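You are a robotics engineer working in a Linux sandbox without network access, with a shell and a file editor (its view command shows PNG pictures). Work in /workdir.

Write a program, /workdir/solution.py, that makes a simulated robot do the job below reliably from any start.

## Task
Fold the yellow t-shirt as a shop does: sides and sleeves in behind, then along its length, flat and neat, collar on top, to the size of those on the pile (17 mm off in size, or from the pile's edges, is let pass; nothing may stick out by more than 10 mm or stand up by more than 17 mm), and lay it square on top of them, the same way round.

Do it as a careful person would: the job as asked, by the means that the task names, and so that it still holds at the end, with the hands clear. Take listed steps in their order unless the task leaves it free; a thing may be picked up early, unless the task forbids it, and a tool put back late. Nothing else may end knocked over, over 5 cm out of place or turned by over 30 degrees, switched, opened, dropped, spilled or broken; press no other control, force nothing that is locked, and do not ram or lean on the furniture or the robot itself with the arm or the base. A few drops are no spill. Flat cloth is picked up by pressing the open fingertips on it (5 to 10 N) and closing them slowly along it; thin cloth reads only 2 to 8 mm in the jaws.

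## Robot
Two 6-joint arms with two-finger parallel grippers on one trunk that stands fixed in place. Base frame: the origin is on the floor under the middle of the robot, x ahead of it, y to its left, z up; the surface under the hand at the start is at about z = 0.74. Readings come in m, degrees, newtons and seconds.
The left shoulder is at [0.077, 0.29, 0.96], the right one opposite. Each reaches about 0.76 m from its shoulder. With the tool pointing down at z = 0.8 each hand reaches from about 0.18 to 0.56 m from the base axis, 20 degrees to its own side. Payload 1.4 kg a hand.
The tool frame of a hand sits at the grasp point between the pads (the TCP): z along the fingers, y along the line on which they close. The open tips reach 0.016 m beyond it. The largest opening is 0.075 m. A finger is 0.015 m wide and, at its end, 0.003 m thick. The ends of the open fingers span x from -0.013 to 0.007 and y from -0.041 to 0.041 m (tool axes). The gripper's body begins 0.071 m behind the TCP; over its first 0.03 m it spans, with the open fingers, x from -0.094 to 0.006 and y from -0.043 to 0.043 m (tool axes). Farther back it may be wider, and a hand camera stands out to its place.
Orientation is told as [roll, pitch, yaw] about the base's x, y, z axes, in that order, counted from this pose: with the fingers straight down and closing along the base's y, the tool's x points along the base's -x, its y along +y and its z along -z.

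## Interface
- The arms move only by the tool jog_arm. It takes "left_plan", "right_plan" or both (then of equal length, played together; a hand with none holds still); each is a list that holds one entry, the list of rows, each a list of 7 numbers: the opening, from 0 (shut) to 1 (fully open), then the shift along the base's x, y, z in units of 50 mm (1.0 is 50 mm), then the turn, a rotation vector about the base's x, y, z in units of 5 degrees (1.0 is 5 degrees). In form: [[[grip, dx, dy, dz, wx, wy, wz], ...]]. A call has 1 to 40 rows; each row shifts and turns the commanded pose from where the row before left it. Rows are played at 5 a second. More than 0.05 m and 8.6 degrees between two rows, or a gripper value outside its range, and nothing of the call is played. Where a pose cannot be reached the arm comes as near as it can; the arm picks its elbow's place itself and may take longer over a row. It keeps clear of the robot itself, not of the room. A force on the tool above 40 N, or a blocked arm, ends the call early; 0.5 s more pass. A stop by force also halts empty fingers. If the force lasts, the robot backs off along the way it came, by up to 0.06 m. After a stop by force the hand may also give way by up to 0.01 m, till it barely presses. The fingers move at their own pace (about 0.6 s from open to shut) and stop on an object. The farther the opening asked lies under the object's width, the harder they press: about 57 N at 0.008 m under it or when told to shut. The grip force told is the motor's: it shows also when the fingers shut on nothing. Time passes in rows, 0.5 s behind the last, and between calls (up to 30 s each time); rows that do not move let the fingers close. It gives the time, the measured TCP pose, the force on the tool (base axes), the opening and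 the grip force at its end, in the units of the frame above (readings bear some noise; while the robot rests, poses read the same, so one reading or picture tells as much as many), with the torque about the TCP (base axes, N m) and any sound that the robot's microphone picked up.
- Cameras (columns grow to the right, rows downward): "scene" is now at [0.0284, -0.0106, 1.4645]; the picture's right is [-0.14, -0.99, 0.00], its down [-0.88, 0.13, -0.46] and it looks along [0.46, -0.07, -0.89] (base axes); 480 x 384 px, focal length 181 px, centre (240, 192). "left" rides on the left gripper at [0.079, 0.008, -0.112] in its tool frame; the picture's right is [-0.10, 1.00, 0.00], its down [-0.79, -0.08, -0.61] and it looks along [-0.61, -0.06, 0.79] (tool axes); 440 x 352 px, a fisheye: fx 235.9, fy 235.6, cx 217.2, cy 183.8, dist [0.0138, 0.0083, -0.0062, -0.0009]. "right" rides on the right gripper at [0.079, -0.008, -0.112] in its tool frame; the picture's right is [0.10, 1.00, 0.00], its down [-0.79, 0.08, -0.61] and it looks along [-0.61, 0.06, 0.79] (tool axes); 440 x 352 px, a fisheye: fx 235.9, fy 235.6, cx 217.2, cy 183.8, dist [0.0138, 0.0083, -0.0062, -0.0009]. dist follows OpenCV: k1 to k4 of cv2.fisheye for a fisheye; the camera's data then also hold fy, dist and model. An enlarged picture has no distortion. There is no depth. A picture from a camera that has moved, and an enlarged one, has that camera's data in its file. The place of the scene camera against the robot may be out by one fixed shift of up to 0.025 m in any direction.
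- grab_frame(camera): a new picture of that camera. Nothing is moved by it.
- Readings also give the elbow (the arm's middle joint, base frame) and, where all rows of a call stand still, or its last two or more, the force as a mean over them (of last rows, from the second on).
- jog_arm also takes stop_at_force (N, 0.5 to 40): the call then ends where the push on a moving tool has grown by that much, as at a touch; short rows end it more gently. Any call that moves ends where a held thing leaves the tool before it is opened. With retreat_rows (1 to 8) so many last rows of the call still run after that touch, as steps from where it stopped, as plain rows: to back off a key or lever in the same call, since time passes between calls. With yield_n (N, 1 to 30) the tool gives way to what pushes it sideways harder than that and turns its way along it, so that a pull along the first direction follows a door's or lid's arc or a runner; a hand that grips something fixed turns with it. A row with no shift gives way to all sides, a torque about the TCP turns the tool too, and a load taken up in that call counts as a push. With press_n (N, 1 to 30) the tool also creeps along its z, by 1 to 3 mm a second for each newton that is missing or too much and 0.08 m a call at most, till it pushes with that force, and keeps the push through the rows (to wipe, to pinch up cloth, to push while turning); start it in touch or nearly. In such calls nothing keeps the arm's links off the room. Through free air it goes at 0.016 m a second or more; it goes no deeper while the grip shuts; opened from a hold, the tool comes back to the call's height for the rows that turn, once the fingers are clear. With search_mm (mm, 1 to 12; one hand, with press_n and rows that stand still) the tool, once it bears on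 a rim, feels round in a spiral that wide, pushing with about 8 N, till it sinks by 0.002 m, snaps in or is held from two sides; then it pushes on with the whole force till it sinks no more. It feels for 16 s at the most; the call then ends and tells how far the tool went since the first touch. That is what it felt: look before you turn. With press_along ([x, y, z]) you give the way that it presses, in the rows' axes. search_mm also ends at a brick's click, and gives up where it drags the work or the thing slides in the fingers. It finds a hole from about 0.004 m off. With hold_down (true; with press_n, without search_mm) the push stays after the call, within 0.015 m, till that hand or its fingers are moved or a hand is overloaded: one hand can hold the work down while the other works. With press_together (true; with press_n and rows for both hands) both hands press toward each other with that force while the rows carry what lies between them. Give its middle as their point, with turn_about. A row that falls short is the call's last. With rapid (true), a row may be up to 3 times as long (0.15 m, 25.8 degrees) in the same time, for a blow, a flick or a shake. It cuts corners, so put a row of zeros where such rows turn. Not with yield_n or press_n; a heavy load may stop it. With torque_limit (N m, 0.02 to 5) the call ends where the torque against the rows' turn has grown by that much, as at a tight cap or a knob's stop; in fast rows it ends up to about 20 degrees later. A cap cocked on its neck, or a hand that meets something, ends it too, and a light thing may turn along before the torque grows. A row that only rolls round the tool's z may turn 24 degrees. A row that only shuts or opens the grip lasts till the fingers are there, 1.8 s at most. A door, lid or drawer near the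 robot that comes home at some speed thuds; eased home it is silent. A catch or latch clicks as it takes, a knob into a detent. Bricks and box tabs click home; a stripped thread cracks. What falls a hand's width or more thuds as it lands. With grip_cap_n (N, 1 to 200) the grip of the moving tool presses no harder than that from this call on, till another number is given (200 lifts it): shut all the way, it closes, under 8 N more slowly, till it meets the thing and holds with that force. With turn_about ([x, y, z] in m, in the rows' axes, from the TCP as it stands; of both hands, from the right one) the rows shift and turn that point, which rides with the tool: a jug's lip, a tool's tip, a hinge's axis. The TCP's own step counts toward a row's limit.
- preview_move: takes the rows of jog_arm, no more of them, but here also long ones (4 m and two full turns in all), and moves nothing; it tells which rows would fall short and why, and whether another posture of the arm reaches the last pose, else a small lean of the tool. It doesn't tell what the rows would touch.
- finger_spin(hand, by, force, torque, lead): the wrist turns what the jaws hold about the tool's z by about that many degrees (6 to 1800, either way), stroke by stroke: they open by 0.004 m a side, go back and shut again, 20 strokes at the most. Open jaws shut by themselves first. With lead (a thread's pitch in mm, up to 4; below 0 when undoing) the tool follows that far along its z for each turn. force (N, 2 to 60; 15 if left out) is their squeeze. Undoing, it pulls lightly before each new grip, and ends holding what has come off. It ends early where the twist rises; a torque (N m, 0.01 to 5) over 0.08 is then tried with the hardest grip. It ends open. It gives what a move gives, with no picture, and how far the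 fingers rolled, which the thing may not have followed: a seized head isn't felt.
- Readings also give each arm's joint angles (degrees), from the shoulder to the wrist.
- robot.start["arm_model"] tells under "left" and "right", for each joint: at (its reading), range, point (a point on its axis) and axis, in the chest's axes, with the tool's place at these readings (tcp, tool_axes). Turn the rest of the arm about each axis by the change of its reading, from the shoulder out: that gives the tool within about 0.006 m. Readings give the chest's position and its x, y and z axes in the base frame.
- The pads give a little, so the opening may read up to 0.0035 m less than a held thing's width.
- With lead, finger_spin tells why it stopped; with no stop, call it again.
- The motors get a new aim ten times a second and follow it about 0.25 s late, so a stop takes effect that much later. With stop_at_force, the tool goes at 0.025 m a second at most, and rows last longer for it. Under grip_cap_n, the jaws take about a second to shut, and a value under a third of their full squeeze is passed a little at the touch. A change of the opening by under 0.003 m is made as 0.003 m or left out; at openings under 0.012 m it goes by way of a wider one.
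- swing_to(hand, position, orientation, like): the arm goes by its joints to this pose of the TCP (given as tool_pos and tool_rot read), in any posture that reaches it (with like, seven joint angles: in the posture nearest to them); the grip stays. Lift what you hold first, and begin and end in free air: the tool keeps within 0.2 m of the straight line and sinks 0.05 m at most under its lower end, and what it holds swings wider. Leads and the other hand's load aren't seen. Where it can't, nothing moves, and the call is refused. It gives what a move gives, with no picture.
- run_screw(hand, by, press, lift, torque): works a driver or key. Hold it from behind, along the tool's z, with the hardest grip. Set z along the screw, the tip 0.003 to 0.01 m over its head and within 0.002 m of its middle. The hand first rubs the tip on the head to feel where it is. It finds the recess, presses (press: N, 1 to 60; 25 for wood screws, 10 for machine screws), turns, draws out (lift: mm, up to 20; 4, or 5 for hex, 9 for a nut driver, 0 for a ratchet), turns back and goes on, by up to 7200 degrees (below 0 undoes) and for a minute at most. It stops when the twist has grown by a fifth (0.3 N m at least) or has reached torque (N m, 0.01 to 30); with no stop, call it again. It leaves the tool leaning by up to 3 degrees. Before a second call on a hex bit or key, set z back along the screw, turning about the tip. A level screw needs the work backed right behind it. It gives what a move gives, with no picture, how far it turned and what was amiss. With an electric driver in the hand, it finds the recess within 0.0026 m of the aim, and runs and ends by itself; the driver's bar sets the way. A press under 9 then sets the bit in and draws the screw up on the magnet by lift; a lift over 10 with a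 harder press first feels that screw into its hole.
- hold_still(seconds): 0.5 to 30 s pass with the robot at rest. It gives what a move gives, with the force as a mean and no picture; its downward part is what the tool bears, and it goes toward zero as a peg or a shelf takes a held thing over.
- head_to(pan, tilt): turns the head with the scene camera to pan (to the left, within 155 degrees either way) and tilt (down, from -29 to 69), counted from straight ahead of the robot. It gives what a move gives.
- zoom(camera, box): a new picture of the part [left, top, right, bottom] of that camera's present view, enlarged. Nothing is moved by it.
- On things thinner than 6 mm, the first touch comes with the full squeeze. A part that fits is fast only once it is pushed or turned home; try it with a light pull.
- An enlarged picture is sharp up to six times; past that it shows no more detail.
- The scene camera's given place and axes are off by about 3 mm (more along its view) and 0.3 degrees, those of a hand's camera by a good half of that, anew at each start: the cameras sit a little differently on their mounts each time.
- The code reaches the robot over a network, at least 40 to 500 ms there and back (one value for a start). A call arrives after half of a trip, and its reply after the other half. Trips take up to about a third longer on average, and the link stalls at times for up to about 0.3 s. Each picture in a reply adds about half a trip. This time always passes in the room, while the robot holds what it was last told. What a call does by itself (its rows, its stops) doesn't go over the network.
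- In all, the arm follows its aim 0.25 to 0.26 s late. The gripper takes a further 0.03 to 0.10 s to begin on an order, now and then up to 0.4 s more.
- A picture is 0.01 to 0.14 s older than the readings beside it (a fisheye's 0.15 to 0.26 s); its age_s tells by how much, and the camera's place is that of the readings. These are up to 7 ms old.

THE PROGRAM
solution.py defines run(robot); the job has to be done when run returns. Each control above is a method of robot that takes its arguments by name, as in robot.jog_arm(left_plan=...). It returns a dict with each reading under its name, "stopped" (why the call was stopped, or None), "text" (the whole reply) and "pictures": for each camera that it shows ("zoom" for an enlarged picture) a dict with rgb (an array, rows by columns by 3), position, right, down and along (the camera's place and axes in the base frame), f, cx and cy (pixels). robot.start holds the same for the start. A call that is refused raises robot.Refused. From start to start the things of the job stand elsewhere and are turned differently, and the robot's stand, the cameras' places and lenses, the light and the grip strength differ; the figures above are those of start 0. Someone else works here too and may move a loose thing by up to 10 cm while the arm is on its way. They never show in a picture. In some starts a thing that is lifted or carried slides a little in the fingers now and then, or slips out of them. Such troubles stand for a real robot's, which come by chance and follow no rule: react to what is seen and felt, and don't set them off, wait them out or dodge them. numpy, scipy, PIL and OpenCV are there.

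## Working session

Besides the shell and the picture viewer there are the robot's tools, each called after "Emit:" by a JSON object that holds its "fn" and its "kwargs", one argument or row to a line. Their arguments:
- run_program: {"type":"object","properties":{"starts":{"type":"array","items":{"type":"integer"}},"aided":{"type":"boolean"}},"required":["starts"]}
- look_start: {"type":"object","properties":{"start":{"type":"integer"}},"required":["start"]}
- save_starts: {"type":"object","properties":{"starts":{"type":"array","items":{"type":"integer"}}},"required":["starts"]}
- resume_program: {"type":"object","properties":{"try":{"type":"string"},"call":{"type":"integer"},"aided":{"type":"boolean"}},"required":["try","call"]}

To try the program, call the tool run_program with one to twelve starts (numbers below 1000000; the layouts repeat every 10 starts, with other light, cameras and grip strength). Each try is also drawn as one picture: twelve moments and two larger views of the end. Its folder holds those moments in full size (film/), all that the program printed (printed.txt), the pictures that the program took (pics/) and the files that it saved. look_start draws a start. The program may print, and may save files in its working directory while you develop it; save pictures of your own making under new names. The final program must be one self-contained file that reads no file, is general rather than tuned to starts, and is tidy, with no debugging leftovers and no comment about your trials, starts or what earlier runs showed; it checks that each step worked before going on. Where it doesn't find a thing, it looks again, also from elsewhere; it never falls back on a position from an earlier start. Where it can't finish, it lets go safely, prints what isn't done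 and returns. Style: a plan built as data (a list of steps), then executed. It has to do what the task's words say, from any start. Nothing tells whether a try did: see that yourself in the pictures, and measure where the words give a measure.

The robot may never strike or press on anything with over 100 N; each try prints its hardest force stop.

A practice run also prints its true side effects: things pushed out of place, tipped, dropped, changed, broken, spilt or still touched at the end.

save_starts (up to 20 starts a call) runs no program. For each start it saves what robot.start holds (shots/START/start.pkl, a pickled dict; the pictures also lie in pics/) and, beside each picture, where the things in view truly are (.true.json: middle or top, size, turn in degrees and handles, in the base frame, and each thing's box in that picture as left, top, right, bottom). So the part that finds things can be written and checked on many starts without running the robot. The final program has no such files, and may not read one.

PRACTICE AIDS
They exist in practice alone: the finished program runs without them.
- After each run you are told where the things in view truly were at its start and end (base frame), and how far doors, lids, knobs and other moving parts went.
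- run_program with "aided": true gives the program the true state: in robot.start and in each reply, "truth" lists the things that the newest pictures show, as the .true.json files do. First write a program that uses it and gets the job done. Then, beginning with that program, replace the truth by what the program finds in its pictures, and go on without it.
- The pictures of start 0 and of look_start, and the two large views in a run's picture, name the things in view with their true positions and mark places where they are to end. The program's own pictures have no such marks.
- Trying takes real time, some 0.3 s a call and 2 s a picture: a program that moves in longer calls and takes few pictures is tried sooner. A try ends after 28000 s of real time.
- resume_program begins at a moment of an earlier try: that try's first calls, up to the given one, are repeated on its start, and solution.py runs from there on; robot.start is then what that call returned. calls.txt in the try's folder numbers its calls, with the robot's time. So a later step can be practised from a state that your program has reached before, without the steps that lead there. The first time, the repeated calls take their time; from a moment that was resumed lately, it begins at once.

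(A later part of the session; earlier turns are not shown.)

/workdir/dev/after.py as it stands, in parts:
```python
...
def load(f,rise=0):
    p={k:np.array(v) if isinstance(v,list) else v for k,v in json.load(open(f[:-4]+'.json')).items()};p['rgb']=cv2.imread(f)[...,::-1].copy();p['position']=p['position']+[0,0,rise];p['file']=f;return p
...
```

View /workdir/dev/m.png

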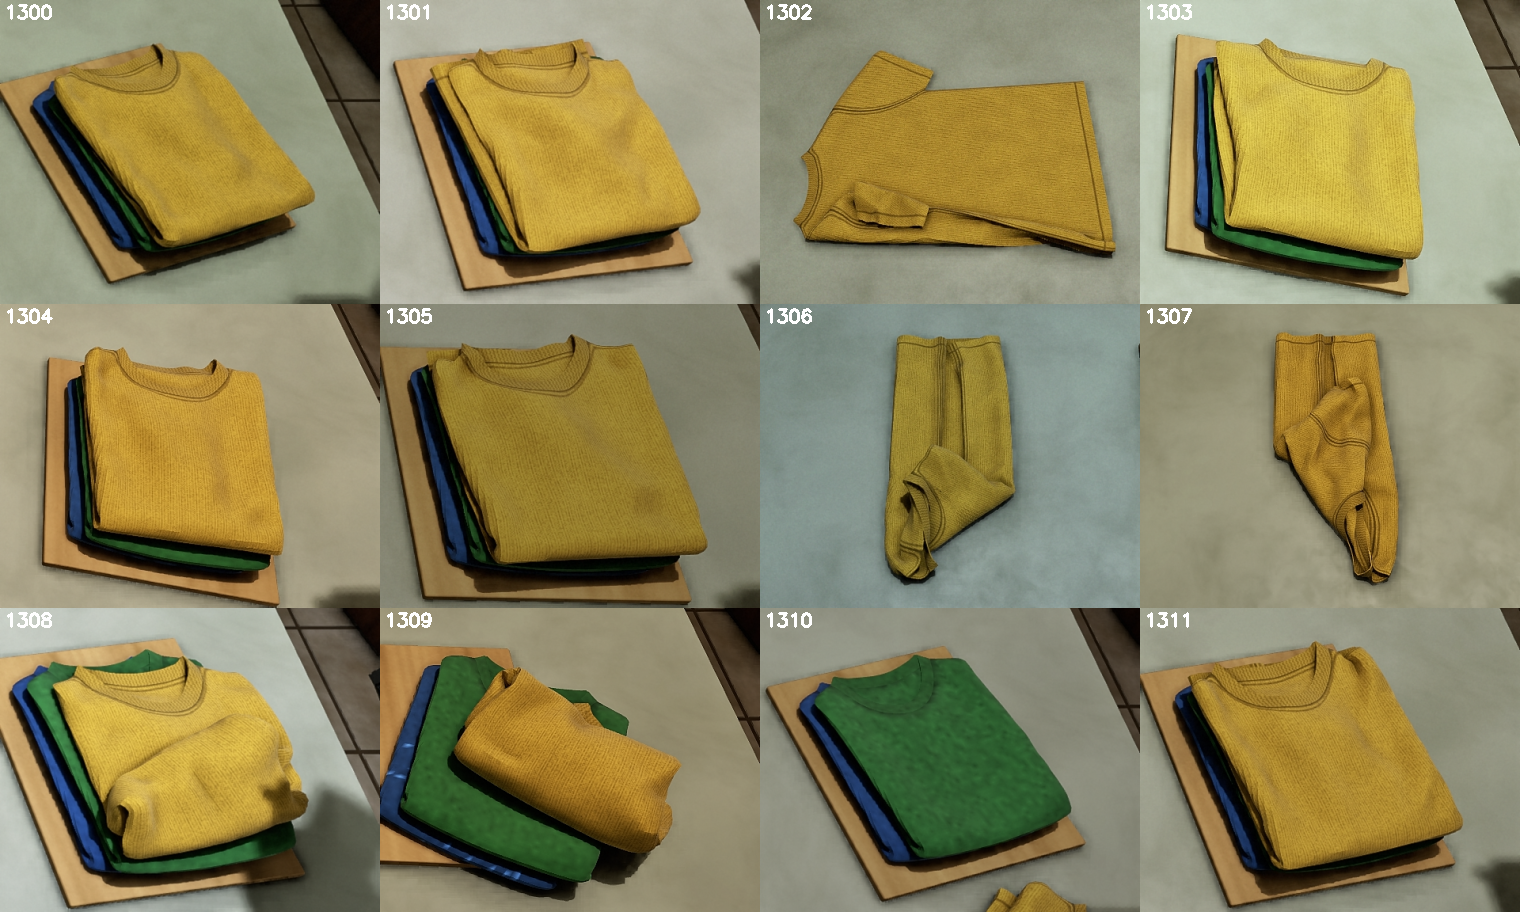

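```bash
cd /workdir; cat dev/checks.py | head -60
```

```text
import re,glob,pickle,numpy as np,sys
sys.path.insert(0,'/workdir/dev')
from core import *
np.set_printoptions(precision=1,suppress=True,linewidth=200)
R=[]
for d in sorted(sum((glob.glob(a) for a in sys.argv[1:]),[])):
    if not glob.glob(d+'/state_11.pkl'): continue
    S={i:pickle.load(open(d+f'/state_{i}.pkl','rb'))['job'] for i in(0,2,3,5,6,7,8,10,11)}
    p=S[3]['pile'];cr=(p.width+.013-np.array([.02,0]))/2
    r=np.r_[S[0]['shirt'].misfit(),S[0]['pile'].misfit(),S[2]['shirt'].misfit(),S[3]['shirt'].creases['left']-cr,S[3]['shirt'].misfit(),S[5]['shirt'].creases['right']-cr,S[5]['shirt'].misfit(),S[6]['shirt'].misfit(),
      S[7]['shirt'].length-p.length,S[7]['shirt'].width-p.width,S[7]['shirt'].misfit(),S[11]['shirt'].middle-S[11]['pile'].middle,S[11]['shirt'].length-p.length,S[11]['shirt'].width-p.width,S[11]['shirt'].misfit()]*1e3
    R.append(r);print(d[5:8],d[-4:],r)
R=np.array(R);print('mf0 mfp mf2 | L-cr(2) mf3 | R-cr(2) mf5 mf6 | dL dW mf7 | dm(2) dL dW mf11');print(R.mean(0),R.std(0),R.min(0),R.max(0),sep='\n')
```

```bash
cd /workdir && python - <<'E'
import pickle,glob,json
f=sorted(glob.glob('runs/062_start1311/s13_*_zoom.pkl'))[-1]
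p,t,r=pickle.load(open(f,'rb'))
for x in t: print(json.dumps(x))
E
cat dev/extent.py | head -40; cat dev/creep2.py | head -30
```

```text
{"name": "yellow t-shirt", "centre": [0.434, -0.374, 0.802], "corners": [[0.317, -0.312, 0.805], [0.358, -0.481, 0.795], [0.554, -0.439, 0.803], [0.521, -0.27, 0.794]], "top_z": 0.821, "own_corners": [[0.534, -0.334, 0.802], [0.536, -0.372, 0.8], [0.459, -0.341, 0.803], [0.446, -0.383, 0.796]], "lies_open": 0.27, "neck": [0.531, -0.347, 0.801]}
{"name": "folded green t-shirt", "centre": [0.443, -0.374, 0.78], "size": [0.189, 0.229, 0.021], "yaw": -78.0, "tilt": 0, "foot_top_z": [0.77, 0.791]}
{"name": "folded blue t-shirt", "centre": [0.458, -0.361, 0.759], "size": [0.189, 0.229, 0.021], "yaw": -81.0, "tilt": 0, "foot_top_z": [0.747, 0.771]}
{"name": "linen board", "centre": [0.452, -0.367, 0.744], "size": [0.22, 0.26, 0.009], "yaw": -80.0, "tilt": 0, "foot_top_z": [0.74, 0.749]}
import re,glob,pickle,numpy as np,sys
sys.path.insert(0,'/workdir/dev')
from core import *
np.set_printoptions(precision=0,suppress=True,linewidth=200)
R=[]
def ext(O,c,h):
    A=np.array([unit(h),unit(h+90)]);a,b=A@(O.points-c).T
    return np.r_[a.min(),a.max(),b.min(),b.max()]
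def minrect(O):
    (cx,cy),(w,h),ang=cv2.minAreaRect(O.points.astype('f4')*1000);return sorted([w,h])
for d in sorted(sum((glob.glob(a) for a in sys.argv[1:]),[])):
    if not glob.glob(d+'/state_11.pkl'): continue
    s=pickle.load(open(d+'/state_11.pkl','rb'))['job'];p=s['pile'];y=s['shirt']
    g=ext(p.outline,p.middle,p.axis);e=ext(y.outline,p.middle,p.axis);o=ext(y.outline,y.middle,y.axis)
    a,b=np.array([unit(y.axis),unit(y.axis+90)])@(y.outline.points-y.middle).T
    prof=[np.ptp(b[abs(a-k)<.004]) if (abs(a-k)<.004).any() else 0 for k in(-.085,-.06,-.03,0,.03,.06,.085)]
    a,b=np.array([unit(p.axis),unit(p.axis+90)])@(p.outline.points-p.middle).T
    gp=[np.ptp(b[abs(a-k)<.004]) for k in(-.085,-.06,-.03,0,.03,.06,.085)]
    r=np.r_[g*1e3,e*1e3,(o[1]-o[0])*1e3,(o[3]-o[2])*1e3,minrect(y.outline),minrect(p.outline),np.array(prof)*1e3,np.array(gp)*1e3];R.append(r)
    print(d[5:8],d[-4:],'green',r[:4],'yellow',r[4:8],'own LW',r[8:10],'rect',r[10:12],'grect',r[12:14],'prof',r[14:21])
R=np.array(R);print(R.mean(0),R.std(0),sep='\n')
import sys;sys.path.insert(0,'/workdir/dev')
from after import *
R=[]
for d in sorted(sum((glob.glob(a) for a in sys.argv[1:]),[])):
    t=open(d+'/log.txt').read()
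    if 'TRUTH 12' not in t: continue
    g=lambda l,k:np.array(eval(re.search(k+r'=(\[\[.*?\]\]|\[.*?\])',l)[1]),float)
    T=re.findall(r'TRUE (.*)',t);l=re.findall(r'TRUTH 12 (.*)',t)[0]
    box=g(l,'box');near=np.sort(box[:,0])[:2].mean()-3;far=g(l,r' neck')[0]+13;c=(near+far)/2
    r=analyse(d);pile=r['pile'];pic=r['pics']['drift'];s=r['shirt']
    now=Outline(pic,green,pile.middle-.2,pile.middle+.2,PILE_TOP,.001)
    creep=np.percentile(pile.outline.distance(now.points),93)*1e3
    Y=Outline(pic,deep_yellow,pile.middle-.25,pile.middle+.25,LAID_TOP,.001)
    a,b=axes(pile.axis)@(Y.points-pile.middle).T
    m=np.abs(b+.02)<.02
    R.append([c,near+111,far-111,creep,a.max()*1e3-s.length*500,a[m].min()*1e3+s.length*500,s.length*1e3,Y.area*1e4]);print(d[5:8],d[-4:],np.round(R[-1],1).tolist())
R=np.array(R);np.set_printoptions(precision=2);print(R.mean(0),R.std(0),sep='\n')
for cols in([3],[4],[3,4],[3,5],[3,4,5],[3,4,6]):
    A=np.c_[R[:,cols]-R[:,cols].mean(0),np.ones(len(R))];x=np.linalg.lstsq(A,R[:,0],rcond=None)[0];e=R[:,0]-A@x;print(cols,x,e.std().round(1),e.min().round(1),e.max().round(1))
e=R[:,0]-R[:,3];print(e.mean(),e.std(),e.min(),e.max())
```

```bash
cd /workdir && python - <<'E'
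import glob,json,numpy as np
for s in range(10):
    f=glob.glob(f'shots/{s}/pics/*scene*.true.json')
    T=json.load(open(f[0]));T=T if isinstance(T,list) else T.get('things',T)
    o={}
    for t in T: o[t['name'].split()[-2]]=t
    y=o['yellow'];c=np.array(y['own_corners'])[:2,:2].mean(0);n=np.array(y['neck'][:2]);h=np.degrees(np.arctan2(*(n-c)[::-1]))
    print(s,'shirt',y['centre'][:2],round(h),'board',o['linen']['centre'][:2],round(o['linen']['yaw']+90),'green',o['green']['centre'][:2],round(o['green']['yaw']+90))
E
cat dev/pushsim.py | head -70; cat dev/build.py
```

```text
0 shirt [0.549, -0.022] 1 board [0.488, -0.412] 15 green [0.484, -0.418] 16
1 shirt [0.525, 0.045] -17 board [0.44, -0.363] 12 green [0.436, -0.368] 13
2 shirt [0.525, 0.061] -20 board [0.506, -0.431] 19 green [0.503, -0.437] 20
3 shirt [0.497, 0.124] 3 board [0.457, -0.355] -14 green [0.451, -0.359] -12
# planner-only harness: ideal board, real arm kinematics at a few points of each push
import os;os.environ['OMP_NUM_THREADS']=os.environ['OPENBLAS_NUM_THREADS']='1'
import sys,time;sys.path.insert(0,'/workdir/dev')
from dry import *
from multiprocessing import Pool
REAL=[(.484,-.418,16),(.436,-.368,13),(.503,-.436,20),(.451,-.359,-12),(.469,-.4,-8),(.433,-.383,1),(.513,-.392,-3),(.473,-.44,-30),(.412,-.434,1),(.514,-.449,27)]
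def layout(seed):
    if seed<10: return np.array(REAL[seed])
    if seed>=1000: rng=np.random.default_rng(seed);return np.array([rng.uniform(.47,.53),rng.uniform(-.46,-.35),rng.uniform(-34,-12)])
    rng=np.random.default_rng(seed);return np.array([rng.uniform(.40,.53),rng.uniform(-.46,-.35),rng.uniform(-34,34)])
def corners(b): return np.array([b[:2]+a*unit(b[2])+c*unit(b[2]+90) for a in(-.125,0,.135) for c in (-.105,0,.115)])
def one(seed,noise=0):
    job,f=make(0);job.verbose=False;b=layout(seed%10 if 500<=seed<1000 else seed);rng=np.random.default_rng(seed);PT[0]=.791
    def put(b):
        job.pile=replace(job.pile,heading=b[2]);job.pile=replace(job.pile,centre=job.pile.centre+b[:2]-job.pile.middle)
    job.table_end=b[1]-([.245,.28,.222,.231,.262,.26,.258,.195,.246,.215][seed%10] if seed<10 or 500<=seed<1000 else rng.uniform(.19,.285))
    put(b);job.shirt=replace(job.pile,heading=10);job.shirt=replace(job.shirt,centre=job.shirt.centre+[.685-noise*rng.uniform(-.005,.024),.005]-job.shirt.middle)
    A=job.body.arms;arm=A['right'];ql=A['left'].reach(np.array([.24,.53,.92]),np.eye(3));rec=[];job.body.hover=lambda *a:None;job.body.park=lambda:None
    def move(w):
        l=sys._getframe(1).f_locals;m=dict(rpile=999,rplate=999,lean=0,gap=999,edge=999,dist=0,J6=99)
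        for t,c in(0,.041),(0,0),(.5,0),(1,0),(1,.039):
            p=l['fingers'](t,c);q=arm.reach(np.array(p[:3]),p.attitude);s=pushed(l['board'],t*l['way'],l['bend']);put(s)
            M=margins(A,{'left':ql,'right':q},job.pile);m['rpile']=min(m['rpile'],M['rpile']);m['rplate']=min(m['rplate'],M['rplate']);m['J6']=min(m['J6'],M['rJ6'])
            m['lean']=max(m['lean'],np.degrees(Rotation.from_matrix(arm.forward(q)[1]@p.attitude.T).magnitude()));m['dist']=max(m['dist'],norm(p.xy-arm.shoulder[:2])*1e3)
        for t in np.linspace(0,1,8):
            C=corners(pushed(l['board'],t*l['way'],l['bend']));m['edge']=min(m['edge'],(C[:,1].min()-job.table_end)*1e3,(C[:,0].min()-.17)*1e3)
            if not job.laid: m['gap']=min(m['gap'],job.shirt.distance(C).min()*1e3)
        put(l['board']);rec.append((job.laid,l['board'],l['way'],l['bend'],m))
    job.body.move=move
    def look():
        l=sys._getframe(1).f_locals
        if 'fingers' in l: put(pushed(l['board'],l['way']-noise*np.sign(l['way'])*rng.uniform(-.005,.015),l['bend']*(1-noise*rng.uniform(0,.12)))+noise*rng.normal(0,1,3)*[.004,.002,1.2])
        return job.pile
    job.look_at_pile=look;bad=[];t0=time.process_time()
    for i in 9,13:
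        st=PLAN[i]
        try:
            for _ in range(10):
                if st.fault(job,**st.settings): st.action(job,**st.settings);job.slant=0
            if st.fault(job,**st.settings): bad.append(f'{i} FAULT')
        except Trouble as e: bad.append(f'{i} {e}');break
        job.laid=True;PT[0]=.826
    return seed,b,rec,bad,time.process_time()-t0
def show(r):
    print(r[0],r[1].round(3),r[3],f'{r[4]:.1f}s')
    for laid,b,w,k,m in r[2]: print('    ','back' if laid else 'to  ',(b*[1e3,1e3,1]).round(),f'way {w*1e3:.0f} bend {k:.1f}',' '.join(f'{a}={v:.0f}' for a,v in m.items()))
def worst(r): return {k:(max if k in('lean','dist') else min)(x[4][k] for x in r[2]) for k in r[2][0][4]}
if __name__=='__main__':
    for a in sys.argv[4:]: exec(a)
    R=Pool(2).starmap(one,[(s,float(sys.argv[3])) for s in eval(sys.argv[1])],1);n=0
    for r in R:
        w=worst(r);flag=r[3] or w['rpile']<-4 or w['rplate']<5 or w['gap']<5 or len(r[2])>9;n+=bool(flag)
        if sys.argv[2]=='all' or flag and sys.argv[2]=='bad': show(r)
        elif flag: print(r[0],r[1].round(3).tolist(),r[3],len(r[2]),' '.join(f'{a}={v:.0f}' for a,v in w.items()))
    print(n,'of',len(R),'flagged; pushes',np.mean([len(r[2]) for r in R]),'cpu',np.mean([r[4] for r in R]))
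import glob
src=''.join(open(f).read() for f in sorted(glob.glob('/workdir/dev/parts/*.py')))
open('/workdir/dev/core.py','w').write(src)Traceback (most recent call last):
  File "<stdin>", line 8, in <module>
KeyError: 'linen'
```

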